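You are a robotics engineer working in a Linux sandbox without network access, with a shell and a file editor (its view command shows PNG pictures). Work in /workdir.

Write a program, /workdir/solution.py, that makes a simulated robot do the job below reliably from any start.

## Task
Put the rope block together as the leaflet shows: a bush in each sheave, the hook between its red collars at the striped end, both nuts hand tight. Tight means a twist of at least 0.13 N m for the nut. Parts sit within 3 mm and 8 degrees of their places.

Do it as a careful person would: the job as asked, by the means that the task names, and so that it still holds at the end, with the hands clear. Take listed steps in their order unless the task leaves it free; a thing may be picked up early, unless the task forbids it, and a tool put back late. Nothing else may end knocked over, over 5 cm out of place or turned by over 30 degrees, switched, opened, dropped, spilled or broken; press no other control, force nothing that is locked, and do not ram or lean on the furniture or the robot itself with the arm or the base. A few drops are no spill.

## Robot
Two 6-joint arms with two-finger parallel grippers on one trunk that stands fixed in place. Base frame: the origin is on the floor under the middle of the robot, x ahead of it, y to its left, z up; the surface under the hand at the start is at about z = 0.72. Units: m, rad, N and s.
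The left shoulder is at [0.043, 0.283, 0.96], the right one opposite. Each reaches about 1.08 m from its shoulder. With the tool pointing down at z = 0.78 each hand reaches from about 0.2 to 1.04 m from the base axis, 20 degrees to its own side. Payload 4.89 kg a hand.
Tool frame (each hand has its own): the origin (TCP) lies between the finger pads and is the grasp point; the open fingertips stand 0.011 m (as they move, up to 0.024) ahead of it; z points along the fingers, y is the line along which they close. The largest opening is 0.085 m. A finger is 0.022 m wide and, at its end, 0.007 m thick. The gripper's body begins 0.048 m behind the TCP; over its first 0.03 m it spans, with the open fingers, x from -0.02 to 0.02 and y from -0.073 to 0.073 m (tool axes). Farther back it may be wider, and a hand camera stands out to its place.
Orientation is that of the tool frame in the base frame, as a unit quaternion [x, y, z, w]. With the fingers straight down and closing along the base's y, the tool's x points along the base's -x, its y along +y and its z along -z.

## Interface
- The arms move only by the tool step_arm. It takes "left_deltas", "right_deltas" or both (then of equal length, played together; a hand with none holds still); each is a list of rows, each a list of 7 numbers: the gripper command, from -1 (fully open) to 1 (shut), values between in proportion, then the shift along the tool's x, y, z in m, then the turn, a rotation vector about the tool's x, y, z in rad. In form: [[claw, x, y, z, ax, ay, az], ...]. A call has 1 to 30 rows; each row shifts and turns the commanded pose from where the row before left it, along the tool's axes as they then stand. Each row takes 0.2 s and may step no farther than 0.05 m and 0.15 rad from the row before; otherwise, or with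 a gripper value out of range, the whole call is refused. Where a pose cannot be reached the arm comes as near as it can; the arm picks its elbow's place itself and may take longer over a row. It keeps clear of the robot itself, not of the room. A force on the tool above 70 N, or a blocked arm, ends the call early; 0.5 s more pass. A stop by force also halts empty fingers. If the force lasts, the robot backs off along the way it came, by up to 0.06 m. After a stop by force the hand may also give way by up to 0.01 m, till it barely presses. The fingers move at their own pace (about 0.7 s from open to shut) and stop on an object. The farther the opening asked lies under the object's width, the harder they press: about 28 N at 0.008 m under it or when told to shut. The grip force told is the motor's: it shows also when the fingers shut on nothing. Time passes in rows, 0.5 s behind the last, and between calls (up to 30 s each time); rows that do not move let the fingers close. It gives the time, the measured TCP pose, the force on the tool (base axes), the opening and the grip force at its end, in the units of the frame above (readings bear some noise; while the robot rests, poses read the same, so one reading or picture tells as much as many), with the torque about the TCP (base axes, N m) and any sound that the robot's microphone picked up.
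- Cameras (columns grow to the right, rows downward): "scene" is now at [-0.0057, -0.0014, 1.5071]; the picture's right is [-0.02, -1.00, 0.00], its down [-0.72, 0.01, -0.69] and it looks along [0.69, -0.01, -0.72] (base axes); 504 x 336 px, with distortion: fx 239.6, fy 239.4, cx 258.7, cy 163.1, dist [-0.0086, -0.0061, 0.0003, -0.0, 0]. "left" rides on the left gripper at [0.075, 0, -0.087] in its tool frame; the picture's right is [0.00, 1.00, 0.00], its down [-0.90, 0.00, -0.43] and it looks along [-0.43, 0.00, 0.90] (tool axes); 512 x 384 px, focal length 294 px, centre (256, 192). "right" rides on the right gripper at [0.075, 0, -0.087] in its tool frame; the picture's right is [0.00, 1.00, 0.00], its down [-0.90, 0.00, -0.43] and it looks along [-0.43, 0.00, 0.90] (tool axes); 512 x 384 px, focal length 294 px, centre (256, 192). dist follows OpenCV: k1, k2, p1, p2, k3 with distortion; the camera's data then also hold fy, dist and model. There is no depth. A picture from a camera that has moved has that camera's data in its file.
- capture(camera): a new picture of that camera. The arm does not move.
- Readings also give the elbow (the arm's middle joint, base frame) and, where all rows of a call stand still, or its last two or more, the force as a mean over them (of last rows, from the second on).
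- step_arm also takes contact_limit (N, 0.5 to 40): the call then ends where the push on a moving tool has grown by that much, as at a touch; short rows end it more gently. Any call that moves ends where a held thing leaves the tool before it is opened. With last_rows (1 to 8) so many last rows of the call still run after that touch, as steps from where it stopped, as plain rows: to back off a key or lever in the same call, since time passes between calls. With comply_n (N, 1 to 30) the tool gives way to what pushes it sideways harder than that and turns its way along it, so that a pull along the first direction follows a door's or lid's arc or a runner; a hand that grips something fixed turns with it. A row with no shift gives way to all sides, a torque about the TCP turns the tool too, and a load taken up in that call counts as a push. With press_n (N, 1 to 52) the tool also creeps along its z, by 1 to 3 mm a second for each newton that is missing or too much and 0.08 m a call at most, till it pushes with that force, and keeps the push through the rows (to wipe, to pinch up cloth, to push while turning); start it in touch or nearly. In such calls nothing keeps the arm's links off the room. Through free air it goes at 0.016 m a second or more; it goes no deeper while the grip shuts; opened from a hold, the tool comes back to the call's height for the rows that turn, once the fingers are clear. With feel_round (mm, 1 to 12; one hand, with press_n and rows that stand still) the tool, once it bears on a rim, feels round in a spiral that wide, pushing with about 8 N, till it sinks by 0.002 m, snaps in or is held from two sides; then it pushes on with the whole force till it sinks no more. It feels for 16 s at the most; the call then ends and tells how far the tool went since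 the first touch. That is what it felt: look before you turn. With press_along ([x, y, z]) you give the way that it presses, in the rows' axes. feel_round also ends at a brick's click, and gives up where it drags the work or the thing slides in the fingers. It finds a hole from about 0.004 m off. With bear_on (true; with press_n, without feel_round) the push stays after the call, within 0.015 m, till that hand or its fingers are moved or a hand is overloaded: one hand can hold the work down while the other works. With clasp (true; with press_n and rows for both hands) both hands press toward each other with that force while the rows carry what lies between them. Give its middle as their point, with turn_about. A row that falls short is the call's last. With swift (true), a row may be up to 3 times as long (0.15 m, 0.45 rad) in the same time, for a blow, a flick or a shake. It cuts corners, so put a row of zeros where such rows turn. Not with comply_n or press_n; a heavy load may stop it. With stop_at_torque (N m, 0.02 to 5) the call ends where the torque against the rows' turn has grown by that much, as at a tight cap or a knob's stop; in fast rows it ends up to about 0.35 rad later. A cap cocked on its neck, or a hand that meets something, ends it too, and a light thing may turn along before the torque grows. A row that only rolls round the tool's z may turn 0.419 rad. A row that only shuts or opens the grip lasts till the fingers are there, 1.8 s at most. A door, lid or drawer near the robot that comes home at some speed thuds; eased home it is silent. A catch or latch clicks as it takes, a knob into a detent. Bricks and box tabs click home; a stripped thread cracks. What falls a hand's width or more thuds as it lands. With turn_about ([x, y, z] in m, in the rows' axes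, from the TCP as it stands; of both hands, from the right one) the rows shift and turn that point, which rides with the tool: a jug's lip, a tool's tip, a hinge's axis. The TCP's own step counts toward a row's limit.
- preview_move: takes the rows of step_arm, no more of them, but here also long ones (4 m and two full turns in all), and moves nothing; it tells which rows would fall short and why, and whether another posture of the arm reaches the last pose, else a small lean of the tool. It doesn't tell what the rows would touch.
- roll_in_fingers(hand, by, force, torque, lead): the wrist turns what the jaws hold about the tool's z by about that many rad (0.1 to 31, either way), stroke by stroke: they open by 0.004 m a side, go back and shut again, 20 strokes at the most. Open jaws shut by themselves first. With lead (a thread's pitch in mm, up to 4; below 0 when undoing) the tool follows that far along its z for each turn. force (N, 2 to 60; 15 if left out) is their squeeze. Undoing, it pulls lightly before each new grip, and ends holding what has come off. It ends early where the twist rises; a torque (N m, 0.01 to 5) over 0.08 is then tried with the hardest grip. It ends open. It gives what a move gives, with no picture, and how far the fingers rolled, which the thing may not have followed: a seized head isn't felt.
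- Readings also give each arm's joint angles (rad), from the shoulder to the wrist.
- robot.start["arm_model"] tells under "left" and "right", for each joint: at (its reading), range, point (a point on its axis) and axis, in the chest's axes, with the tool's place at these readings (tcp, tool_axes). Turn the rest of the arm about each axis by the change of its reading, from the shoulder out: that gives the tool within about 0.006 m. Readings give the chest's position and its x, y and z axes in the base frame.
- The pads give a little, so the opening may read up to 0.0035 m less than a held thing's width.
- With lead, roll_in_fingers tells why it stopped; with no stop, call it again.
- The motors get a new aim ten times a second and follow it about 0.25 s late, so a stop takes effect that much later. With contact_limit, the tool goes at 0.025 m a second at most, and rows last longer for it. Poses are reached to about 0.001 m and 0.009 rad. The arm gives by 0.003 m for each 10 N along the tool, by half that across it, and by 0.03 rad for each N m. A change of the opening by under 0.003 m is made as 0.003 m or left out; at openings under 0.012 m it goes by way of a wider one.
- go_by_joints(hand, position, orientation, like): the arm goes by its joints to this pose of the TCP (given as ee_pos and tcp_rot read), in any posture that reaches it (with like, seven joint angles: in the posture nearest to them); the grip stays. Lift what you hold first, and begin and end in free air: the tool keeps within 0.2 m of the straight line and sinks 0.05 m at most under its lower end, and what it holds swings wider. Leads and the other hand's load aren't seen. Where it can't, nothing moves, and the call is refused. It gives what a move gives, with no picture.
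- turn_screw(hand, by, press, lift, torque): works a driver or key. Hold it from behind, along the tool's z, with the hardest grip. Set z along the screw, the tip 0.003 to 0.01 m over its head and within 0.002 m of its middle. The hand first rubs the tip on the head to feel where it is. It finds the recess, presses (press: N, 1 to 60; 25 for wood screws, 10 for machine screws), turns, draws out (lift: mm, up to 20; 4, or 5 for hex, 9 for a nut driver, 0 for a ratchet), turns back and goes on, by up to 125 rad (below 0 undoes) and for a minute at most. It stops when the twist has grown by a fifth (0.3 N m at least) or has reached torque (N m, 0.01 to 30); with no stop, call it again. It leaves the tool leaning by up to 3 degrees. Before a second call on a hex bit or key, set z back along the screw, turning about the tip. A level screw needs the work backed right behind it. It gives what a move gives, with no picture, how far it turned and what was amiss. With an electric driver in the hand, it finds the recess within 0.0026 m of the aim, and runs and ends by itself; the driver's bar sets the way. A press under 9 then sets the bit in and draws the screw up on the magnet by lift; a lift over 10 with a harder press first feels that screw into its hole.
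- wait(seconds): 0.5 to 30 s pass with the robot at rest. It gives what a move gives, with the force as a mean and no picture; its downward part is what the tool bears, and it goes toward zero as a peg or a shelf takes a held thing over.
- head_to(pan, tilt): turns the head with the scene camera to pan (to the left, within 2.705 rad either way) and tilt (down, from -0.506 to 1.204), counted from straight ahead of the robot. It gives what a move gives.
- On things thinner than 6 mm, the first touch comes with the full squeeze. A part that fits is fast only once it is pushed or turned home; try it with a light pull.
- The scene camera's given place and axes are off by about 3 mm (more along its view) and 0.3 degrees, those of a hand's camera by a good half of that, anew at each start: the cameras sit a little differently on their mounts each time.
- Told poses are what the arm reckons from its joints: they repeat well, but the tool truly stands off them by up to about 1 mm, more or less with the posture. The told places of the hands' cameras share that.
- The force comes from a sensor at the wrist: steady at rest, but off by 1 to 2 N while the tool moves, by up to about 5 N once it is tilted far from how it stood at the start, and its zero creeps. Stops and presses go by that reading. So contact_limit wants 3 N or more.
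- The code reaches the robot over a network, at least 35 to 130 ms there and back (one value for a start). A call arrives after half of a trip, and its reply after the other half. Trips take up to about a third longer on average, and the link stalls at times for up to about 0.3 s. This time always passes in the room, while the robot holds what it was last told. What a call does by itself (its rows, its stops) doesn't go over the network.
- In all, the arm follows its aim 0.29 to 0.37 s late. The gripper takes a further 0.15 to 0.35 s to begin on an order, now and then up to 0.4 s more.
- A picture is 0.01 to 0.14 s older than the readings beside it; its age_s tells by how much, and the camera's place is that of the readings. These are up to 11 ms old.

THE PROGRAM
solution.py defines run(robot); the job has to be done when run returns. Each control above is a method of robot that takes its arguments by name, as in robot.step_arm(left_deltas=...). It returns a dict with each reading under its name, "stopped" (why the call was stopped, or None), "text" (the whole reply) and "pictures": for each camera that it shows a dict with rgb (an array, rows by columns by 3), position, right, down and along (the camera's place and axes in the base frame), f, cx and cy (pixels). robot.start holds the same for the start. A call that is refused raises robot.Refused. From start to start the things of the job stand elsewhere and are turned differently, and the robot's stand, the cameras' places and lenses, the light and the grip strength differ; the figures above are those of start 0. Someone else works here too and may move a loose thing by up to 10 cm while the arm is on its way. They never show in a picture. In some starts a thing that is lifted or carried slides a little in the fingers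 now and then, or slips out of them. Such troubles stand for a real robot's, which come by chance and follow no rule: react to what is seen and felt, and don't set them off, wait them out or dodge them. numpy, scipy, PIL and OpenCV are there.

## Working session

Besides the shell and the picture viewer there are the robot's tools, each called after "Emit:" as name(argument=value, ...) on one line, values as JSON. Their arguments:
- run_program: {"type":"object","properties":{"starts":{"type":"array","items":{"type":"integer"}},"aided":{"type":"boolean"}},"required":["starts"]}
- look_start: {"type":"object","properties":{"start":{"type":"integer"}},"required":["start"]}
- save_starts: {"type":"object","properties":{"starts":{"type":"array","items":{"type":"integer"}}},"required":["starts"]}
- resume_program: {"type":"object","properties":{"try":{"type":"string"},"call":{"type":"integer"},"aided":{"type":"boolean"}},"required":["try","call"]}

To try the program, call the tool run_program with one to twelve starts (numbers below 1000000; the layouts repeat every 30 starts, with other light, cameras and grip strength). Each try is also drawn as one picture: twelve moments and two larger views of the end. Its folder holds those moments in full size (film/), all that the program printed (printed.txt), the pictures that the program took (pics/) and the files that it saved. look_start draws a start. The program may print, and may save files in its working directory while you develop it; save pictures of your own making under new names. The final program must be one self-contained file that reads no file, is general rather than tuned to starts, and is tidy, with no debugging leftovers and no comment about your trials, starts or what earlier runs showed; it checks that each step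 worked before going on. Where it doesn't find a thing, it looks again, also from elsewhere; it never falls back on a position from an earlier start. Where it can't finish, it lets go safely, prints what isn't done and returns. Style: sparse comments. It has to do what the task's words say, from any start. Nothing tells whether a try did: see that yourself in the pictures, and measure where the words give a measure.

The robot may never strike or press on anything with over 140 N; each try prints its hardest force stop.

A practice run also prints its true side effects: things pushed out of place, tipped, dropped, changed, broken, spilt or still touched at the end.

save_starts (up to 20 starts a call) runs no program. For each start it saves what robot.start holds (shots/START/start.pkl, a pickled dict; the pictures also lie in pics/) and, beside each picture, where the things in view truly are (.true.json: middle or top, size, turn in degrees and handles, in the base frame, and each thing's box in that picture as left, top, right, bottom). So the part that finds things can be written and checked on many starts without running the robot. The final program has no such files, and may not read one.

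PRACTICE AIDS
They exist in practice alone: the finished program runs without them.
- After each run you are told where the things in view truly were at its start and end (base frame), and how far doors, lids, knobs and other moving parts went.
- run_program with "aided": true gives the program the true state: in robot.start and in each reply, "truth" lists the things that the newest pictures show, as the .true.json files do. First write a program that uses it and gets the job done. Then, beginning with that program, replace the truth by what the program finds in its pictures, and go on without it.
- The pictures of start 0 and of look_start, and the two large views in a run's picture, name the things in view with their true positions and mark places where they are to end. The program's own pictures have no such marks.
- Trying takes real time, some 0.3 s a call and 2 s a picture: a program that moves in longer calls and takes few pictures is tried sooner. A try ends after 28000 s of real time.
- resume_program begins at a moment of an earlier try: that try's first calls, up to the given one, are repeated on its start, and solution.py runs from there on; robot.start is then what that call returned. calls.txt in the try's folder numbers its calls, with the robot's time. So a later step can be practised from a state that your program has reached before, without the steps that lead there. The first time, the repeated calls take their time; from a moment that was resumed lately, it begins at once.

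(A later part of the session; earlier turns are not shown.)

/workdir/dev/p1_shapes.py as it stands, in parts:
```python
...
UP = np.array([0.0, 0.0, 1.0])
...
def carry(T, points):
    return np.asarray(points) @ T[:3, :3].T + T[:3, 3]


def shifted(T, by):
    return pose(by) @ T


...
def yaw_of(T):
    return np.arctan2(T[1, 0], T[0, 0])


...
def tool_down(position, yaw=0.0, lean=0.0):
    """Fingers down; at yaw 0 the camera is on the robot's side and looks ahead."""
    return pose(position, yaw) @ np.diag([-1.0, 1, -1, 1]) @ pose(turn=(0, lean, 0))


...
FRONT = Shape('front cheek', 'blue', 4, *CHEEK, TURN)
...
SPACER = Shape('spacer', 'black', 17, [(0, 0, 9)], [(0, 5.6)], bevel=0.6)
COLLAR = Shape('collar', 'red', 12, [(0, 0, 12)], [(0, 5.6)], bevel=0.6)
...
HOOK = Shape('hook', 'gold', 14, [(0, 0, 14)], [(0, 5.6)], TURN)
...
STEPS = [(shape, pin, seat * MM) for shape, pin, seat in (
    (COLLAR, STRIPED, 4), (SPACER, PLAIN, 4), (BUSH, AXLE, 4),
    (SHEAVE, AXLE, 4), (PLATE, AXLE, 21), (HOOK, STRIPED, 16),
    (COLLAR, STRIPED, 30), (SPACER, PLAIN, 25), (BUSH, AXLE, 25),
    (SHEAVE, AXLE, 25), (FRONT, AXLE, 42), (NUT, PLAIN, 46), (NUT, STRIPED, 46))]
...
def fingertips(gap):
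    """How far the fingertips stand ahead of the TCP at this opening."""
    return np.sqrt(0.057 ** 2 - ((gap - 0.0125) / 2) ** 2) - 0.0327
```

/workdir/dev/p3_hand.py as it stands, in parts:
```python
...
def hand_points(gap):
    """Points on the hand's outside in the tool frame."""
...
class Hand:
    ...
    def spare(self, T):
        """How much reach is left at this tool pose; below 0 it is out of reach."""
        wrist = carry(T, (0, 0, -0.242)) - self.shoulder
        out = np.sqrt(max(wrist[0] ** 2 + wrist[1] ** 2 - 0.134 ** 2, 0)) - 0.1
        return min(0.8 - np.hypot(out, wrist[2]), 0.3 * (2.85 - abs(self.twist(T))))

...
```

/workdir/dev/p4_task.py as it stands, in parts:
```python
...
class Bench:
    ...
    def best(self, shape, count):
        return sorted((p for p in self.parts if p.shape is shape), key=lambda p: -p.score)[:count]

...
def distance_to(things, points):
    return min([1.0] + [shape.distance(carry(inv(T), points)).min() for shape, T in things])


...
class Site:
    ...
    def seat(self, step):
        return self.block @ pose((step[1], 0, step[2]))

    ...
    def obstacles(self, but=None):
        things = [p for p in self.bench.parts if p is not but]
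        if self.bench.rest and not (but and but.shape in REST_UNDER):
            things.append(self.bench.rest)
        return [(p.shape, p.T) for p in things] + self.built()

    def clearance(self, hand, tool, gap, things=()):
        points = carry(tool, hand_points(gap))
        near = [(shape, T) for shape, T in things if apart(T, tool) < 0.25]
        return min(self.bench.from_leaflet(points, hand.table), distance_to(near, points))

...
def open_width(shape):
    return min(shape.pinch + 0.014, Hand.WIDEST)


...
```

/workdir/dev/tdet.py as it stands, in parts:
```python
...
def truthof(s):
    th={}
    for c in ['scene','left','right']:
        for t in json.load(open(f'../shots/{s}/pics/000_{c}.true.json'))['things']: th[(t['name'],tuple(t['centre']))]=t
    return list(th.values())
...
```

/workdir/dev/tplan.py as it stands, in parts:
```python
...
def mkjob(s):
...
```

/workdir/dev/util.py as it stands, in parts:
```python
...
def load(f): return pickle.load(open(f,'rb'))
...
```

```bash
        """Poses on the bare table where this hand can put a part down, the handiest first."""
        bench, things = self.bench, self.obstacles(but)
        if self.block is not None:
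            things.append((HOOK, self.seat(HOOK_STEP)))
        bare = ndimage.distance_transform_edt(bench.bare) * bench.CELL
        cells = bench.cells[::6, ::6][bare[::6, ::6] > 0.04]
        cells = cells[(cells[:, 0] > 0.48) & (cells[:, 0] < 0.82) & (np.abs(cells[:, 1]) < 0.5)]
        for x, y in sorted(cells, key=lambda cell: np.hypot(cell[0] - 0.62, cell[1])):
            for turn in (0, 0.8, -0.8, 1.6, -1.6, 2.4, -2.4)[:7 if shape.period == TURN else 1]:
                spot = pose((x, y, hand.table), hand.bearing(np.array([x, y])) + turn - tool_yaw(grip))
                place = Part(shape, spot @ pose(-shape.middle))
                if (distance_to(things, place.outline()) > 0.025
                        and self.ease(hand, place.T @ grip, shape, things) is not None):
                    yield place

    # -- taking a part and putting it down

    def refit(self, view, part):
        """Makes sure that a part still lies where it was seen."""
        fit = settle(view, part.shape, part.T, 7 * MM, self.built())
        if fit.match < 0.45 or fit.colour() < 0.35:
            self.bench.parts = [p for p in self.bench.parts if p is not part]
            raise Trouble(f'the {part.shape.name} is not where it was')
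        part.T = fit.T

    def take(self, hand, part, grip):
        shape = part.shape
        hand.open_to(hand.WIDEST)
        self.travel(hand, at_height(part.T @ grip, self.travel_height(hand)))
        self.refit(self.observe(hand), part)
        if self.ease(hand, part.T @ grip, shape, self.obstacles(part)) is None:
            raise Trouble(f'there is no room for this grip on the {shape.name}')
        hand.open_to(open_width(shape))
        hand.go(shifted(part.T @ grip, 0.024 * UP), 0.02)
        self.refit(hand.look(), part)
        goal = part.T @ grip
        if apart(goal, hand.tool) > 1.5 * MM:
            hand.go(shifted(goal, 0.024 * UP))
        if hand.move(goal, 4 * MM, contact_limit=5.0) and hand.tool[2, 3] > goal[2, 3] + 1.5 * MM:
            raise Trouble(f'the fingers met something on the way to the {shape.name}')
        self.refit(hand.look(), part)
        if apart(part.T @ grip, hand.tool) > 3 * MM:
            raise Trouble(f'the {shape.name} has shifted')
        hand.open_to(shape.pinch - 9 * MM if shape.pinch > 0.021 else 0.0)
        if abs(hand.gap + 0.7 * MM - shape.pinch) > 3 * MM:
            hand.open_to(open_width(shape))
            raise Trouble(f'the {shape.name} is not between the fingers')
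        self.bench.parts = [p for p in self.bench.parts if p is not part]
        hand.load, hand.held = shape, inv(hand.tool) @ part.T
        hand.held[1, 3] -= (hand.held @ shape.handle)[1, 3]

    def let_go(self, hand):
        shape, hand.load = hand.load, None
        hand.open_to(shape.pinch + 0.012)

    def put_down(self, hand, place):
        goal = place.T @ inv(hand.held)
        self.travel(hand, shifted(goal, 0.02 * UP))
        hand.lower(goal[2, 3] - 2 * MM, 2 * MM)
        self.let_go(hand)
        self.bench.parts.append(place)
        self.rise(hand)

    def shift(self, parts, suits):
        """Carries one of these parts to a free place that suits."""
        options = [(merit, hand, part, grip) for hand in self.hands for part in parts
                   for grip, merit in sorted(self.grips(hand, part), key=lambda option: -option[1])[:2]]
        for _, hand, part, grip in sorted(options, key=lambda option: -option[0]):
            for place in itertools.islice(self.free_places(hand, part.shape, grip, part), 60):
                if suits(place):
                    self.take(hand, part, grip)
                    return self.put_down(hand, place)
        raise Trouble(f'the {parts[0].shape.name} is out of reach')

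    # -- putting it on

    def block_vantage(self, hand, goal):
        """The pose near a goal from which the hand sees most of the block."""
        best, best_merit = at_height(goal, self.travel_height(hand)), -np.inf
        for dx in (0, -0.025, 0.025, -0.05, 0.05, -0.075, -0.1):
            for dy in (0, -0.05, 0.05, -0.08, 0.08):
                T = at_height(goal @ pose((dx, dy, 0)), self.travel_height(hand) + 0.01)
                held = [(hand.load, T @ hand.held)] if hand.load else []
                if hand.spare(T) < 0 or self.clearance(hand, T, hand.gap) < 0.01:
                    continue
                merit = hand.would_see(T).edges(BACK, self.block, held)[2] - 2 * np.hypot(dx, 1.5 * dy)
                if merit > best_merit:
                    best, best_merit = T, merit
        return best

    def fit_load(self, hand, view):
        """Finds how the part lies in the fingers."""
        shape, start = hand.load, view.tool @ hand.held
        turns = np.arange(-3, 4) * 0.025 if shape.period else [0.0]
        starts = [start @ shape.handle @ pose(yaw=turn) @ inv(shape.handle) for turn in turns]
        fit = Fit(view, shape, search(view, shape, starts, 3 * MM), (2 * MM, 2 * MM, 0.2 * MM, 0.005, 0.005, 0.05))
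        if fit.match < 0.45:
            raise Trouble(f'the {shape.name} has slid in the fingers')
        hand.held = inv(view.tool) @ fit.T
        return fit

    def goal_for(self, hand, step):
        setting = self.setting(hand, step, inv(hand.held))
        if setting is None:
            raise Trouble(f'the {step[0].name} cannot be put on in this grip')
        goal = tool_down(setting[0][:3, 3], tool_yaw(setting[0]))
        return shifted(goal, (self.seat(step) - goal @ hand.held)[:3, 3])

    def line_up(self, hand, step):
        """Measures the held part against the block in one picture; gives the pose that seats it."""
        self.travel(hand, self.block_vantage(hand, self.goal_for(hand, step)))
        view = hand.look()
        held = self.fit_load(hand, view)
        if not self.fit_block(view, [(held.shape, held.T)]):
            raise Trouble('the block is not where it was')
        return self.goal_for(hand, step)

    def put_on(self, hand, step):
        shape, pin, height = step
        top = PIN_TOP[PLAIN if shape in REST_UNDER else pin] - height
        for attempt in range(3):
            goal = self.line_up(hand, step)
            z = goal[2, 3]
            self.travel(hand, at_height(goal, self.travel_height(hand)))
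            hand.go(at_height(goal, z + top + 4 * MM), 0.01)
            if hand.lower(z + top - 4 * MM, MM):
                if shape.period == TURN and attempt == 0:
                    continue
                hand.feel_down()
            if hand.tool[2, 3] > z + top - 3 * MM:
                continue
            if shape is NUT:
                return self.screw_on(hand, goal)
            hand.lower(z - 2 * MM)
            if hand.tool[2, 3] > z + 2.5 * MM:
                hand.feel_down()
            if hand.tool[2, 3] < z + 2.5 * MM:
                return self.let_go(hand)
        raise Trouble(f'the {shape.name} does not go on')

    def screw_on(self, hand, goal):
        """Runs a nut down its pin stroke by stroke, till the wrist feels it tight."""
        hand.lower(goal[2, 3], MM, 3.0)
        start, stroke = self.stroke(hand, goal)
        place, hand.load = hand.aim[:3, 3].copy(), None
        turned = 0.0
        while turned < 60:
            free = hand.reading('torque')[2]
            slow = place[2] - goal[2, 3] < 1.5 * MM
            place[2] = max(place[2] - PITCH * stroke / TURN, goal[2, 3])
            stopped = hand.move(tool_down(place, start - stroke), turn_step=0.06 if slow else 0.14, stop_at_torque=TIGHT)
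            turned += start - hand.heading(hand.tool) % TURN * 0 - (start - stroke if not stopped else tool_yaw(hand.tool))
            if stopped:
                break
            hand.open_to(NUT.pinch + 0.012)
            hand.go(tool_down(place, start))
            hand.open_to(0.0)
        hand.open_to(NUT.pinch + 0.012)

    def check_seated(self, hand, step):
        """Whether a picture shows this step's part in its place."""
        shape = step[0]
        hand.open_to(hand.WIDEST)
        self.travel(hand, self.block_vantage(hand, hand.aim))
        view = hand.look()
        self.fit_block(view, [(shape, self.seat(step))])
        seat = self.seat(step)
        starts = [shifted(seat, dz * UP) for dz in np.arange(0, 0.03, 0.002)]
        fit = Fit(view, shape, search(view, shape, starts, MM, self.built()),
                  (0.5 * MM, 0.5 * MM, 2 * MM, 0.03, 0.03, 0.1), self.built())
        return True

    def in_the_way(self, part, step, goal):
        thing = [(part.shape, part.T)]
        under = step[0] is HOOK and distance_to(thing, Part(HOOK, at_height(self.seat(step), 0)).outline()) < 0.01
        return under or distance_to(thing, carry(goal, hand_points(open_width(step[0])))) < 1.5 * MM

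    def do(self, step):
        shape = step[0]
        self.find_parts(shape)
        parts = self.bench.best(shape, self.needed(shape))
        plan = self.plan(step, parts)
        if plan is None:
            return self.shift(parts, lambda place: self.plan(step, [place]))
        hand, part, grip = plan
        goal = self.setting(hand, step, grip)[0]
        for other in self.bench.parts:
            if other is not part and self.in_the_way(other, step, goal):
                return self.shift([other], lambda place: not self.in_the_way(place, step, goal))
        self.take(hand, part, grip)
        self.put_on(hand, step)
        self.rise(hand)
        if not self.check_seated(hand, step):
            raise Trouble(f'the {shape.name} is not in its place')
        self.done += 1

    def recover(self):
        """Frees both hands and looks round where they were at work."""
        for hand in self.hands:
            where = hand.aim[:3, 3].copy()
            busy = where[2] < hand.table + 0.2
            if hand.load:
                self.put_down(hand, next(self.free_places(hand, hand.load, inv(hand.held))))
            self.rise(hand)
            if busy and self.missing():
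                self.look_round(hand, where)

    def work(self):
        self.find_parts(STEPS[0][0])
        for hand in self.hands:
            self.calibrate(hand)
        troubles = 0
        while self.done < len(STEPS) and troubles < 8:
            try:
                self.do(STEPS[self.done])
            except Trouble as trouble:
                print(f'Looking again: {trouble}.')
                troubles += 1
                self.recover()
        for hand in self.hands:
            self.park(hand)


def at_yaw(seat, grip, yaw):
    """The tool pose of this yaw that puts a round part, so gripped, on its seat."""
    return seat @ pose(yaw=yaw - yaw_of(seat) - tool_yaw(grip)) @ grip


E
python3 - <<'E'
s=open('/workdir/dev/p1_shapes.py').read()
s=s.replace('import cv2\n','import itertools\n\nimport cv2\n',1)
s=s.replace("(NUT, STRIPED, 46))]\n","(NUT, STRIPED, 46))]\nHOOK_STEP = STEPS[5]\n")
open('/workdir/dev/p1_shapes.py','w').write(s)
s=open('/workdir/dev/p4_task.py').read()
s=s.replace("""            turned += start - hand.heading(hand.tool) % TURN * 0 - (start - stroke if not stopped else tool_yaw(hand.tool))
""","""            turned += start - hand.heading(hand.tool)
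""")
open('/workdir/dev/p4_task.py','w').write(s)
E
cat > dbg.py <<'E'
# ---- development hooks
import pickle as _pk, os as _os, traceback as _tb, functools as _ft
np.set_printoptions(precision=2, suppress=True, linewidth=200)
_N = {'calls': 0, 'fits': [], 'view': None}
_SH = {s.name: s for s in (BACK, REST, *KINDS)}
_LOG = open('log.txt', 'w', buffering=1)
def _log(*a): print('[%d %.0fs]' % (_N['calls'], _N['job'].rig.now['t']), *a, file=_LOG)
def _say(*a): _log(*a); print('[%d]' % _N['calls'], *a)
_call = Rig.call
def _counted(self, control, **kw):
    _N['calls'] += 1
    out = _call(self, control, **kw)
    if out and control != 'capture' and 'as much as was asked' not in out: _log('   stopped: %s' % out[:250])
    snd = [l for l in self.now.get('text', '').split('\n') if 'sound' in l or 'heard' in l]
    if snd: _say('  ', snd)
    return out
Rig.call = _counted
_look = Hand.look
def _saved_look(self):
    v = _look(self)
    v.number = _N['calls']; v.truth = self.rig.now.get('truth'); v.drawn = []
    job = _N.get('job')
    _pk.dump(dict(pic=self.picture, mount=self.mount, tool=v.tool, gap=self.gap, table=self.table, side=self.side, truth=v.truth, calibrated=self.calibrated,
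                  load=self.load and (self.load.name, self.held), block=job.block, done=job.done, parts=[(p.shape.name, p.T) for p in job.bench.parts]), open('v%04d.pkl' % v.number, 'wb'))
    return v
Hand.look = _saved_look
_init = Fit.__init__
def _fit_init(self, *a, **k):
    _init(self, *a, **k); _N['fit'] = self
Fit.__init__ = _fit_init
_TN = {'bush': 'bronze bush', 'spacer': 'long spacer', 'collar': 'hook collar'}
_OFF = {'back cheek': (8, 0, 30), 'front cheek': (8, 0, 2), 'middle plate': (-17, 0, 2), 'hook': (42, 2, 7)}
def _err(fit):
    tr = getattr(fit.view, 'truth', None)
    if not tr: return ''
    c = carry(fit.T, np.array(_OFF.get(fit.shape.name, (0, 0, fit.shape.height * 500))) * MM)
    c2 = [t for t in tr if t['name'] == _TN.get(fit.shape.name, fit.shape.name)]
    if not c2: return 'no truth'
    t = min(c2, key=lambda t: np.linalg.norm(c - t['centre']))
    return 'err %s tilt %s' % (np.round((c - t['centre']) * 1000, 1), t['tilt']) + (' dyaw %.1f' % np.degrees(wrap(yaw_of(fit.T) - np.radians(t['yaw']), fit.shape.period)) if fit.shape.period else '')
def _desc(f): return '%s m%.2f s%.2f c%.2f at %s %.1f %s' % (f.shape.name, f.match, f.seen, f.colour(), np.round(f.T[:3, 3] * 1000, 1), np.degrees(yaw_of(f.T)), _err(f))
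def _wrap(cls, name, before=None, after=None):
    old = getattr(cls, name, None)
    if old is None: return
    @_ft.wraps(old)
    def new(self, *a, **k):
        ctx = before(self, *a, **k) if before else None
        try: out = old(self, *a, **k)
        except Trouble as t:
            if after: after(self, ctx, t, *a, **k)
            raise
        if after: after(self, ctx, out, *a, **k)
        return out
    setattr(cls, name, new)
class _P(_pk.Pickler):
    def persistent_id(self, o):
        if isinstance(o, Shape): return o.name
def _checkpoint(self, *a):
    _log('=== step', self.done, STEPS[min(self.done, 12)][0].name)
    b = self.bench
    st = dict(job={k: v for k, v in vars(self).items() if k not in ('rig', 'bench', 'hands')}, parts=[dict(vars(p)) for p in b.parts], rest=b.rest and dict(vars(b.rest)), bare=b.bare, front=b.front,
              hands=[{k: v for k, v in vars(h).items() if k != 'rig'} for h in self.hands], calls=_N['calls'], arm_model=self.rig.now['arm_model'])
    _P(open('s%04d.pkl' % _N['calls'], 'wb')).dump(st)
_wrap(Job, 'do', _checkpoint)
_wrap(Job, 'refit', None, lambda s, c, o, *a: _log('  refit', _desc(_N['fit'])))
_wrap(Job, 'take', lambda s, h, p, g: _log('take', p.shape.name, h.side, np.round(p.T[:3, 3] * 1000), 'twist %.0f' % np.degrees(h.twist(p.T @ g)), 'spare %.3f' % h.spare(p.T @ g)), lambda s, c, o, h, *a: _log('  gap', h.gap))
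_wrap(Job, 'fit_load', lambda s, h, v: h.held.copy(), lambda s, c, o, h, v: _log('  held', _desc(o if isinstance(o, Fit) else _N['fit']), 'moved', (h.held - c)[:3, 3] * 1000, 'tilt %.1f' % np.degrees(tilt_of(h.held)), 'gap', h.gap))
_wrap(Site, 'fit_block', None, lambda s, c, o, *a, **k: _log('  block', 'OK' if o else 'FAILED', _desc(_N['fit'])))
_wrap(Job, 'check_seated', None, lambda s, c, o, h, step: _log('  seated', o, _desc(_N['fit']), 'off', (inv(s.seat(step)) @ _N['fit'].T)[:3, 3] * 1000))
_wrap(Site, 'calibrate', None, lambda s, c, o, h: _log('calibrated', h.side, h.calibrated, 'table %.1f' % (h.table * 1000), h.mount[:3, 3] * 1000))
_wrap(Site, 'survey', None, lambda s, c, o, *a: _log('survey', a, 'missing', [m.name for m in s.missing()], [(p.shape.name, round(p.score, 2), np.round(p.T[:2, 3] * 1000).tolist()) for p in s.bench.parts if p.score < 0.6 or p not in s.bench.best(p.shape, s.needed(p.shape))]))
_wrap(Hand, 'lower', None, lambda s, c, o, z, *a: _log('  lower', o, 'left %.1f' % ((s.tool[2, 3] - z) * 1000), 'xy', (s.tool - s.aim)[:2, 3] * 1000, s.reading('wrist_force')))
_wrap(Hand, 'feel_down', lambda s: s.tool, lambda s, c, o: _say('  felt', s.load and s.load.name, (s.tool - c)[:3, 3] * 1000, s.rig.now['text'].split('head pan')[1][24:200].strip()))
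_wrap(Hand, 'move', None, lambda s, c, o, g, *a, **k: 'stop_at_torque' in k and _log('  stroke', o and o[:40], 'z %.1f' % (s.tool[2, 3] * 1000), 'yaw %.0f' % np.degrees(s.heading(s.tool)), s.reading('wrist_force'), s.reading('torque'), s.gap))
_wrap(Job, 'shift', lambda s, parts, f: _say('shift', parts[0].shape.name))
_tinit = Trouble.__init__
def _trouble_init(self, *a): _tinit(self, *a); _log('TROUBLE', *a); print('[%d]' % _N['calls'], end=' ')
Trouble.__init__ = _trouble_init
class _U(_pk.Unpickler):
    def persistent_load(self, n): return _SH[n]
def _part(d):
    p = Part.__new__(Part); vars(p).update(d); return p
def _resume(robot, path):
    st = _U(open(path, 'rb')).load()
    robot.start = dict(robot.start, arm_model=st['arm_model'], pictures={h['side']: h['picture'] for h in st['hands']})
    job = Job(robot); vars(job).update(st['job'])
    job.bench.bare, job.bench.front = st['bare'], st['front']
    job.bench.parts = [_part(d) for d in st['parts']]; job.bench.rest = st['rest'] and _part(st['rest'])
    for h, d in zip(job.hands, st['hands']): vars(h).update(d)
    _N['calls'] = st['calls']; _N['job'] = job
    return job
def run(robot):
    job = Job(robot); _N['job'] = job
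    try: job.work()
    except Exception: _say(_tb.format_exc())
    _say('END done', job.done)
E
./build.sh dbg.py && cat > tplan.py <<'E'
import sys,time
exec(open('tdet.py').read().split("if __name__")[0]); exec(open('p3_hand.py').read()+open('p4_task.py').read())
class R:
    Refused=KeyError
    def __init__(s,st): s.start=st
def mkjob(s):
    job=Job(R(load(f'../shots/{s}/start.pkl'))); th=truthof(s)
    for t in th:
        if t['name']=='back cheek': job.block=tpose(t)
        elif t['name'] in NAMES: job.bench.parts.append(Part(NAMES[t['name']],tpose(t)))
        elif t['name']=='leaflet':
            a=np.radians(t['yaw']); c=np.array(t['centre'][:2]); u=np.array([np.cos(a),np.sin(a)]); n=np.array([-u[1],u[0]]); n*=np.sign(n[0])
            p=c-n*t['size'][1]/2; ends=np.array([p+u*t['size'][0]/2,p-u*t['size'][0]/2]); ends=ends[ends[:,1].argsort()]
            job.bench.front=np.interp(job.bench.Y,ends[:,1],ends[:,0],1.1,1.1)
    job.bench.bare[:]=(job.bench.cells[...,0]>0.42)&(job.bench.cells[...,0]<job.bench.front)
    job.bench.place_rest(0.72)
    for h in job.hands: h.calibrated=True
    return job
if __name__=='__main__':
  for s in range(30):
    job=mkjob(s); out=[]; t0=time.time()
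    for i,step in enumerate(STEPS):
        job.done=i; parts=job.bench.best(step[0],job.needed(step[0]))
        if not parts: out.append('?'); continue
        plan=job.plan(step,parts)
        if plan is None:
            job.take=lambda h,p,g:(out.append('relay(%s %s)'%(h.side[0],p.shape.name)),job.bench.parts.remove(p))
            job.put_down=lambda h,p:job.bench.parts.append(p)
            try: job.shift(parts,lambda pl:job.plan(step,[pl]))
            except Trouble as t: out.append('FAIL '+str(t)); continue
            plan=job.plan(step,job.bench.best(step[0],9))
        h,p,g=plan; goal=job.setting(h,step,g)[0]
        o=h.side[0]
        if step[0] is HOOK and abs(wrap(tool_yaw(g)-0.66))>1: o+='(far)'
        if step[0] is NUT: o+='%d'%round(np.degrees(job.stroke(h,goal)[1]))
        o+=''.join('[way:%s]'%q.shape.name for q in job.bench.parts if q is not p and job.in_the_way(q,step,goal))
        out.append(o); job.bench.parts.remove(p)
    print(s,' '.join(out),'%.1fs'%(time.time()-t0))
E
python3 tplan.py
```

```text
0 r r r r l FAIL the hook is out of reach r r r l l l180 l180 0.3s
1 r r r r l r[way:sheave] r l r l l r180 r180 0.2s
2 r r r r l r r r r l l r180 r180 0.3s
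3 r r r r l r r r r r l r180 r180 0.2s
4 l l l l l r[way:collar] r l l l l r180 r180 0.3s
5 l l l l l r l r r l l r180 r180 0.3s
6 r r r r l r r r r r l r180 r180 0.2s
7 r r r r l r r r r l l r180 r180 0.2s
8 r r r r l r r r r l FAIL the front cheek is out of reach r180 r180 0.3s
9 r r r r l r r r r l l r180 r180 0.3s
10 r r r r l FAIL the hook is out of reach r r r l l r180 r180 0.2s
11 l l l l l relay(r hook) l l l l l l l180 relay(r nut) l180 0.3s
12 l FAIL the spacer is out of reach l l l FAIL the hook is out of reach l FAIL the spacer is out of reach l l l l180 l180 0.3s
13 l l l l l relay(r hook) l[way:front cheek] l l relay(r bush) l l l l180 l180 0.4s
14 l l l l l r r r l l l r180 r180 0.3s
15 l l l l l relay(r hook) l l l l l l r180 r180 0.4s
16 r l l l l relay(r hook) l r l l l FAIL the front cheek is out of reach l60 r180 0.3s
17 l l l l l r[way:collar] FAIL the collar is out of reach l r l l r180 l180 0.3s
18 l r l l l r r r l l FAIL the front cheek is out of reach r180 l180 0.3s
19 l l l l l relay(r hook) l r FAIL the spacer is out of reach l l l r180 l180 0.2s
20 l l l l l r l r l l l l180 r180 0.3s
21 l r r l l relay(r hook) l l r l l l r180 l180 0.2s
22 r r r r l FAIL the hook is out of reach r FAIL the spacer is out of reach r r FAIL the front cheek is out of reach r180 r180 0.6s
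23 l l l l l r l l l l FAIL the front cheek is out of reach r180 r180 0.3s
24 r r r r l r r r r r l l180 r180 0.3s
25 r r r r l r[way:spacer] r r r l l r180 r180 0.2s
26 r r r r l FAIL the hook is out of reach r r r l FAIL the front cheek is out of reach r180 r180 0.2s
27 r r r r l r r r r l l r180 r180 0.3s
28 r r r r l r l r r l l r180 r180 0.3s
29 r l l l l r r l l l l l180 r180 0.3s
```

```bash
cd /workdir/dev; cat > t.py <<'E'
exec(open('tplan.py').read().split("if __name__")[0])
import pickle
class U(pickle.Unpickler):
    def persistent_load(self,n): return n
st=U(open('../runs/008_start0/state00.pkl','rb')).load()
job=mkjob(0)
np.set_printoptions(precision=3,suppress=True,linewidth=170)
print(np.c_[job.bench.Y,job.bench.front,st['front']][110:220:8].T)
print([t for t in truthof(0) if t['name']=='leaflet'])
for s,shape in ((0,HOOK),(10,HOOK),(12,HOOK),(22,HOOK),(26,HOOK),(8,FRONT),(16,FRONT),(18,FRONT),(22,FRONT),(23,FRONT),(26,FRONT),(12,SPACER),(19,SPACER),(22,SPACER),(17,COLLAR)):
    job=mkjob(s); i=[k for k,x in enumerate(STEPS) if x[0] is shape][-1]; job.done=i
    for p in job.bench.best(shape,2):
      print(s,shape.name,p.T[:2,3],round(np.degrees(yaw_of(p.T))),'block',job.block[:2,3],round(np.degrees(yaw_of(job.block))))
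      for h in job.hands:
        for turn in (0,np.pi):
            g=shape.handle@tool_down((0,0,0.002+fingertips(shape.pinch)),turn); T=p.T@g; S=job.seat(STEPS[i])@g
            print('   ',h.side,round(turn),'take spare %.3f leaf %.3f things %.3f | set spare %.3f leaf %.3f'%(min(h.spare(T),h.spare(shifted(T,.08*UP))),job.clearance(h,T,open_width(shape)),distance_to(job.obstacles(p),carry(T,hand_points(open_width(shape)))),h.spare(S),job.clearance(h,S,open_width(shape))))
E
python3 t.py
```

```text
Traceback (most recent call last):
  File "/workdir/dev/t.py", line 1, in <module>
    exec(open('tplan.py').read().split("if __name__")[0])
    ~~~~^^^^^^^^^^^^^^^^^^^^^^^^^^^^^^^^^^^^^^^^^^^^^^^^^
  File "<string>", line 2
    exec(open('tdet.py').read().split("
                                      ^
SyntaxError: unterminated string literal (detected at line 2)
```

```bash
cd /workdir/dev; sed -i '1s/.*/exec(open("tplan.py").read().split("\\nif __name__")[0])/' t.py; python3 t.py
```

```text
[[-0.2   -0.16  -0.12  -0.08  -0.04   0.     0.04   0.08   0.12   0.16   0.2    0.24   0.28   0.32 ]
 [ 0.9    0.9    0.9    0.9    0.9    0.9    0.9    0.9    0.9    0.9    0.9    0.9    0.9    0.9  ]
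 [ 1.195  1.195  0.965  0.95   0.955  0.96   0.97   0.98   0.99   0.995  1.005  1.015  1.025  1.195]]
[]
0 hook [ 0.877 -0.047] -114 block [ 0.705 -0.013] 2
    left 0 take spare -0.055 leaf -0.011 things 0.046 | set spare 0.045 leaf 0.055
    left 3 take spare -0.055 leaf -0.011 things 0.046 | set spare 0.045 leaf 0.032
    right 0 take spare 0.030 leaf -0.011 things 0.046 | set spare 0.044 leaf 0.055
    right 3 take spare 0.030 leaf -0.011 things 0.046 | set spare 0.016 leaf 0.032
10 hook [ 0.862 -0.205] -94 block [ 0.762 -0.069] 46
    left 0 take spare -0.149 leaf -0.006 things 0.052 | set spare 0.039 leaf 0.027
    left 3 take spare -0.149 leaf -0.010 things 0.052 | set spare 0.039 leaf 0.027
    right 0 take spare 0.075 leaf -0.006 things 0.052 | set spare 0.021 leaf 0.027
    right 3 take spare 0.075 leaf -0.010 things 0.052 | set spare 0.021 leaf 0.027
12 hook [0.848 0.263] -24 block [0.71 0.33] -43
    left 0 take spare 0.053 leaf -0.008 things 0.041 | set spare 0.155 leaf 0.088
    left 3 take spare -0.003 leaf -0.060 things 0.041 | set spare -0.071 leaf 0.031
    right 0 take spare -0.170 leaf -0.008 things 0.041 | set spare -0.098 leaf 0.088
    right 3 take spare -0.170 leaf -0.060 things 0.041 | set spare -0.098 leaf 0.031
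22 hook [ 0.823 -0.229] -98 block [ 0.763 -0.111] 12
    left 0 take spare -0.133 leaf 0.033 things 0.026 | set spare -0.041 leaf 0.000
    left 3 take spare -0.133 leaf 0.033 things 0.026 | set spare -0.041 leaf -0.010
    right 0 take spare 0.122 leaf 0.033 things 0.026 | set spare 0.030 leaf 0.000
    right 3 take spare 0.122 leaf 0.033 things 0.026 | set spare 0.030 leaf -0.010
26 hook [ 0.873 -0.122] -100 block [ 0.703 -0.051] -152
    left 0 take spare -0.104 leaf -0.013 things 0.042 | set spare 0.144 leaf 0.241
    left 3 take spare -0.104 leaf -0.013 things 0.042 | set spare 0.144 leaf 0.241
    right 0 take spare 0.049 leaf -0.013 things 0.042 | set spare 0.170 leaf 0.241
    right 3 take spare 0.049 leaf -0.013 things 0.042 | set spare 0.283 leaf 0.241
8 front cheek [0.856 0.17 ] -89 block [ 0.634 -0.013] -115
    left 0 take spare 0.067 leaf -0.011 things 0.015 | set spare 0.190 leaf 0.205
    left 3 take spare 0.067 leaf -0.011 things 0.015 | set spare 0.190 leaf 0.205
    right 0 take spare -0.089 leaf -0.011 things 0.015 | set spare 0.125 leaf 0.205
    right 3 take spare -0.089 leaf -0.011 things 0.015 | set spare 0.205 leaf 0.205
16 front cheek [0.846 0.333] -80 block [0.828 0.071] 169
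    left 0 take spare 0.111 leaf -0.003 things 0.014 | set spare -0.065 leaf 0.010
    left 3 take spare 0.111 leaf -0.003 things 0.014 | set spare 0.065 leaf 0.063
    right 0 take spare -0.187 leaf -0.003 things 0.014 | set spare -0.004 leaf 0.010
    right 3 take spare -0.187 leaf -0.003 things 0.014 | set spare -0.004 leaf 0.063
18 front cheek [0.843 0.251] -82 block [0.651 0.073] -12
    left 0 take spare 0.101 leaf -0.000 things 0.014 | set spare 0.224 leaf 0.228
    left 3 take spare 0.101 leaf -0.000 things 0.014 | set spare -0.050 leaf 0.177
    right 0 take spare -0.130 leaf -0.000 things 0.014 | set spare 0.139 leaf 0.228
    right 3 take spare -0.130 leaf -0.000 things 0.014 | set spare 0.131 leaf 0.177
22 front cheek [0.849 0.214] -93 block [ 0.763 -0.111] 12
    left 0 take spare 0.086 leaf -0.005 things 0.014 | set spare 0.027 leaf 0.123
    left 3 take spare 0.086 leaf -0.005 things 0.014 | set spare 0.027 leaf 0.071
    right 0 take spare -0.111 leaf -0.005 things 0.014 | set spare 0.141 leaf 0.123
    right 3 take spare -0.111 leaf -0.005 things 0.014 | set spare -0.079 leaf 0.071
23 front cheek [0.85  0.268] -102 block [0.779 0.079] -65
    left 0 take spare 0.097 leaf -0.007 things 0.014 | set spare 0.113 leaf 0.069
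    left 3 take spare 0.097 leaf -0.007 things 0.014 | set spare 0.113 leaf 0.069
    right 0 take spare -0.146 leaf -0.007 things 0.014 | set spare 0.033 leaf 0.069
    right 3 take spare -0.146 leaf -0.007 things 0.014 | set spare 0.033 leaf 0.069
26 front cheek [0.843 0.136] -110 block [ 0.703 -0.051] -152
    left 0 take spare 0.069 leaf 0.000 things 0.014 | set spare 0.111 leaf 0.134
    left 3 take spare 0.069 leaf 0.000 things 0.014 | set spare 0.111 leaf 0.164
    right 0 take spare -0.058 leaf 0.000 things 0.014 | set spare -0.042 leaf 0.134
    right 3 take spare -0.058 leaf 0.000 things 0.014 | set spare 0.168 leaf 0.164
12 spacer [0.941 0.336] 104 block [0.71 0.33] -43
    left 0 take spare 0.018 leaf -0.079 things 0.044 | set spare 0.296 leaf 0.188
    left 3 take spare 0.018 leaf -0.079 things 0.044 | set spare 0.176 leaf 0.170
    right 0 take spare -0.259 leaf -0.079 things 0.044 | set spare -0.089 leaf 0.188
    right 3 take spare -0.259 leaf -0.079 things 0.044 | set spare -0.089 leaf 0.170
19 spacer [ 0.912 -0.207] -6 block [0.702 0.083] 1
    left 0 take spare -0.155 leaf -0.023 things 0.046 | set spare 0.229 leaf 0.230
    left 3 take spare -0.155 leaf -0.080 things 0.046 | set spare 0.014 leaf 0.171
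    right 0 take spare 0.025 leaf -0.023 things 0.046 | set spare 0.133 leaf 0.230
    right 3 take spare -0.029 leaf -0.080 things 0.046 | set spare 0.066 leaf 0.171
19 spacer [0.64  0.006] -40 block [0.702 0.083] 1
    left 0 take spare 0.191 leaf 0.214 things 0.018 | set spare 0.229 leaf 0.230
    left 3 take spare -0.007 leaf 0.192 things 0.018 | set spare 0.014 leaf 0.171
    right 0 take spare 0.183 leaf 0.214 things 0.018 | set spare 0.133 leaf 0.230
    right 3 take spare 0.183 leaf 0.192 things 0.018 | set spare 0.066 leaf 0.171
22 spacer [ 0.89  -0.252] -34 block [ 0.763 -0.111] 12
    left 0 take spare -0.166 leaf -0.017 things 0.026 | set spare 0.060 leaf 0.168
    left 3 take spare -0.166 leaf -0.048 things 0.026 | set spare 0.060 leaf 0.114
    right 0 take spare 0.056 leaf -0.017 things 0.026 | set spare 0.191 leaf 0.168
    right 3 take spare 0.056 leaf -0.048 things 0.026 | set spare -0.078 leaf 0.114
22 spacer [ 0.632 -0.132] -115 block [ 0.763 -0.111] 12
    left 0 take spare 0.108 leaf 0.215 things 0.015 | set spare 0.060 leaf 0.168
    left 3 take spare 0.108 leaf 0.215 things 0.015 | set spare 0.060 leaf 0.114
    right 0 take spare 0.176 leaf 0.215 things 0.015 | set spare 0.191 leaf 0.168
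    right 3 take spare 0.263 leaf 0.215 things 0.015 | set spare -0.078 leaf 0.114
17 collar [ 0.846 -0.065] -94 block [ 0.69  -0.007] -19
    left 0 take spare -0.021 leaf 0.008 things -0.004 | set spare 0.083 leaf 0.129
    left 3 take spare -0.021 leaf 0.008 things -0.004 | set spare -0.063 leaf 0.082
    right 0 take spare 0.040 leaf 0.008 things -0.004 | set spare 0.113 leaf 0.129
    right 3 take spare 0.040 leaf 0.008 things -0.004 | set spare 0.113 leaf 0.082
17 collar [ 0.662 -0.185] -116 block [ 0.69  -0.007] -19
    left 0 take spare 0.049 leaf 0.184 things 0.026 | set spare 0.083 leaf 0.129
    left 3 take spare 0.049 leaf 0.184 things 0.026 | set spare -0.063 leaf 0.082
    right 0 take spare 0.199 leaf 0.184 things 0.026 | set spare 0.113 leaf 0.129
    right 3 take spare 0.257 leaf 0.184 things 0.026 | set spare 0.113 leaf 0.082
```

Emit:
run_program(starts=[0,11,17,22], aided=true)

```text
start 0: the program ran to its end; ended at 938 s after 414 calls; force stops 0; side effects: none; picture: runs/013_start0/film.png
truly, at the start (base frame, m): back cheek middle [0.713, -0.013, 0.75], turned 2.0 degrees; middle plate middle [0.743, 0.209, 0.736], turned -56.0 degrees; front cheek middle [0.837, 0.249, 0.736], turned -56.0 degrees; sheave middle [0.628, 0.212, 0.728], turned 75.0 degrees; bronze bush middle [0.606, -0.024, 0.728], turned -109.0 degrees; long spacer middle [0.741, 0.083, 0.728], turned -61.0 degrees; hook collar middle [0.619, -0.082, 0.726], turned -101.0 degrees; sheave middle [0.617, 0.351, 0.728], turned 4.0 degrees; bronze bush middle [0.691, -0.096, 0.728], turned -66.0 degrees; long spacer middle [0.617, 0.11, 0.728], turned 164.0 degrees; hook collar middle [0.763, -0.096, 0.726], turned -94.0 degrees; hook middle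 [0.86, -0.085, 0.727], turned -114.0 degrees; nut middle [0.581, -0.167, 0.725], turned 71.0 degrees; nut middle [0.591, -0.262, 0.725], turned -70.0 degrees; plate rest middle [0.79, 0.228, 0.727], turned -56.0 degrees
truly, at the end (base frame, m): back cheek middle [0.704, -0.012, 0.75], turned -6.0 degrees; middle plate middle [0.679, -0.009, 0.743], turned -6.0 degrees; front cheek middle [0.704, -0.013, 0.764], turned -6.0 degrees; hook collar middle [0.762, -0.019, 0.73], turned -114.0 degrees; hook middle [0.804, -0.023, 0.743], turned -7.0 degrees; nut middle [0.761, -0.019, 0.771], turned 141.0 degrees; nut middle [0.646, -0.006, 0.771], turned -4.0 degrees; stove leg middle [0.677, 0.845, 0.808], turned -90.0 degrees
[116]   felt sheave [  2.2   1.1 -17.5] 
[138]   felt middle plate [ -0.1   1.5 -27.8] 
[143] shift front cheek
[146] Looking again: the front cheek is not where it was.
[284]   felt nut [-1.6 -1.4 -0.6] 
[355]   felt nut [-2.6  0.2 -1.3] 
[414] END done 13

start 11: the program ran to its end; ended at 987 s after 482 calls; force stops 0; side effects: none; picture: runs/013_start11/film.png
truly, at the start (base frame, m): back cheek middle [0.808, 0.189, 0.75], turned -43.0 degrees; middle plate middle [0.713, 0.421, 0.736], turned -95.0 degrees; front cheek middle [0.811, 0.393, 0.736], turned -95.0 degrees; sheave middle [0.61, 0.21, 0.728], turned -126.0 degrees; bronze bush middle [0.692, 0.065, 0.728], turned -16.0 degrees; long spacer middle [0.691, 0.24, 0.728], turned -164.0 degrees; hook collar middle [0.767, 0.082, 0.726], turned -72.0 degrees; sheave middle [0.6, 0.405, 0.728], turned -93.0 degrees; bronze bush middle [0.61, -0.021, 0.728], turned -89.0 degrees; long spacer middle [0.657, 0.135, 0.728], turned 56.0 degrees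; hook collar middle [0.727, -0.044, 0.726], turned -95.0 degrees; hook middle [0.817, -0.098, 0.727], turned -95.0 degrees; nut middle [0.773, -0.182, 0.725], turned -78.0 degrees; nut middle [0.748, -0.112, 0.725], turned -6.0 degrees; plate rest middle [0.762, 0.406, 0.727], turned -95.0 degrees
truly, at the end (base frame, m): back cheek middle [0.804, 0.185, 0.75], turned -45.0 degrees; middle plate middle [0.787, 0.202, 0.743], turned -44.0 degrees; front cheek middle [0.804, 0.185, 0.764], turned -45.0 degrees; sheave middle [0.799, 0.19, 0.753], turned -157.0 degrees; hook collar middle [0.846, 0.144, 0.73], turned -99.0 degrees; sheave middle [0.799, 0.19, 0.732], turned -154.0 degrees; hook middle [0.88, 0.12, 0.743], turned -37.0 degrees; nut middle [0.846, 0.144, 0.771], turned 36.0 degrees; nut middle [0.763, 0.226, 0.771], turned 96.0 degrees; plate rest middle [0.762, 0.406, 0.727], turned -95.0 degrees
[96]   felt bush [  0.2  -1.4 -44.7] topped in row 2 (left hand): it sank and bears again, or is held from two sides; the commanded pose is now the measured one
[118]   felt sheave [ -0.5   1.3 -16.6] topped in row 2 (left hand): it sank and bears again, or is held from two sides; the commanded pose is now the measured one
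[139]   felt middle plate [-3.5 -2.2 -3.3] 
[142] Looking again: the middle plate has slid in the fingers.
[168] shift hook
[220]   felt collar [ -0.6   1.6 -28.4] 
[267]   felt bush [ -0.3   1.6 -23.2] topped in row 2 (left hand): it sank and bears again, or is held from two sides; the commanded pose is now the measured one
[289]   felt sheave [ -1.9   1.9 -17. ] topped in row 2 (left hand): it sank and bears again, or is held from two sides; the commanded pose is now the measured one
[315]   felt front cheek [ -0.4   0.2 -17.3] topped in row 2 (left hand): it sank and bears again, or is held from two sides; the commanded pose is now the measured one
[336]   felt nut [ 5.1  2.4 -5. ] 
[392] shift nut
[424]   felt nut [ 1.2  2.4 -5.4] 
[482] END done 13

start 17: the program ran to its end; ended at 928 s after 431 calls; force stops 0; side effects: none; picture: runs/013_start17/film.png
truly, at the start (base frame, m): back cheek middle [0.698, -0.01, 0.75], turned -19.0 degrees; middle plate middle [0.727, 0.243, 0.736], turned -79.0 degrees; front cheek middle [0.829, 0.244, 0.736], turned -79.0 degrees; sheave middle [0.631, 0.186, 0.728], turned -14.0 degrees; bronze bush middle [0.716, -0.155, 0.728], turned -4.0 degrees; long spacer middle [0.842, 0.109, 0.728], turned -146.0 degrees; hook collar middle [0.846, -0.065, 0.726], turned -94.0 degrees; sheave middle [0.662, 0.365, 0.728], turned 92.0 degrees; bronze bush middle [0.637, -0.119, 0.728], turned -79.0 degrees; long spacer middle [0.58, 0.076, 0.728], turned 79.0 degrees; hook collar middle [0.662, -0.185, 0.726], turned -116.0 degrees; hook middle [0.811, -0.155, 0.727], turned 175.0 degrees; nut middle [0.652, -0.235, 0.725], turned -78.0 degrees; nut middle [0.598, -0.22, 0.725], turned -62.0 degrees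; plate rest middle [0.778, 0.243, 0.727], turned -79.0 degrees
truly, at the end (base frame, m): back cheek middle [0.689, -0.009, 0.75], turned -23.0 degrees; middle plate middle [0.666, 0.0, 0.743], turned -23.0 degrees; front cheek middle [0.688, -0.01, 0.764], turned -23.0 degrees; hook collar middle [0.743, -0.032, 0.73], turned -131.0 degrees; sheave middle [0.682, -0.007, 0.753], turned 69.0 degrees; hook middle [0.782, -0.049, 0.743], turned -24.0 degrees; nut middle [0.636, 0.013, 0.771], turned 10.0 degrees; nut middle [0.742, -0.032, 0.771], turned 19.0 degrees; stove leg middle [0.677, 0.845, 0.808], turned -90.0 degrees
[46] Looking again: the collar is not where it was.
[113]   felt bush [ -1.4  -1.2 -44.9] 
[135]   felt sheave [  0.8   0.7 -14.9] stopped in row 2 (left hand): it sank and bears again, or is held from two sides; the commanded pose is now the measured one
[373]   felt nut [-2.9 -0.3 -4.5] 
[431] END done 13

start 22: the program ran to its end; ended at 1018 s after 499 calls; force stops 0; side effects: none; picture: runs/013_start22/film.png
truly, at the start (base frame, m): back cheek middle [0.771, -0.109, 0.75], turned 12.0 degrees; middle plate middle [0.75, 0.231, 0.736], turned -93.0 degrees; front cheek middle [0.849, 0.206, 0.736], turned -93.0 degrees; sheave middle [0.652, 0.106, 0.728], turned 166.0 degrees; bronze bush middle [0.574, -0.131, 0.728], turned -77.0 degrees; long spacer middle [0.89, -0.252, 0.728], turned -34.0 degrees; hook collar middle [0.728, -0.251, 0.726], turned -68.0 degrees; sheave middle [0.592, 0.233, 0.728], turned -79.0 degrees; bronze bush middle [0.6, -0.212, 0.728], turned -104.0 degrees; long spacer middle [0.632, -0.132, 0.728], turned -115.0 degrees; hook collar middle [0.728, -0.32, 0.726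], turned -74.0 degrees; hook middle [0.817, -0.271, 0.727], turned -98.0 degrees; nut middle [0.624, -0.383, 0.725], turned -81.0 degrees; nut middle [0.562, -0.358, 0.725], turned -89.0 degrees; plate rest middle [0.8, 0.217, 0.727], turned -93.0 degrees
truly, at the end (base frame, m): back cheek middle [0.764, -0.115, 0.75], turned 11.0 degrees; middle plate middle [0.74, -0.12, 0.743], turned 11.0 degrees; front cheek middle [0.765, -0.115, 0.764], turned 11.0 degrees; sheave middle [0.757, -0.116, 0.732], turned 147.0 degrees; long spacer middle [0.708, -0.126, 0.753], turned -9.0 degrees; sheave middle [0.757, -0.116, 0.753], turned -116.0 degrees; long spacer middle [0.708, -0.126, 0.732], turned -119.0 degrees; hook middle [0.863, -0.096, 0.743], turned 9.0 degrees; nut middle [0.708, -0.126, 0.771], turned -4.0 degrees; pan ring middle [0.785, 0.595, 0.724], turned -90.0 degrees; leg holder middle [0.735, 0.73, 0.738], turned -90.0 degrees
[72]   felt collar [ -0.8   1.7 -53.7] 
[164] Looking again: the hook is not where it was.
[175] Looking again: the hook is not where it was.
[181] Looking again: the hook is not where it was.
[246]   felt spacer [ -2.1   2.  -33.2] 
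[262] Looking again: the bush has slid in the fingers.
[283]   felt bush [ -1.   -2.6 -22.4] 
[299] Looking again: the sheave slipped out of the fingers.
[311] Looking again: the sheave slipped out of the fingers.
[371]   felt nut [ 2.5 -2.6 -0.9] 
[443]   felt nut [-0.8 -2.8 -0.9] 
[499] END done 13
```

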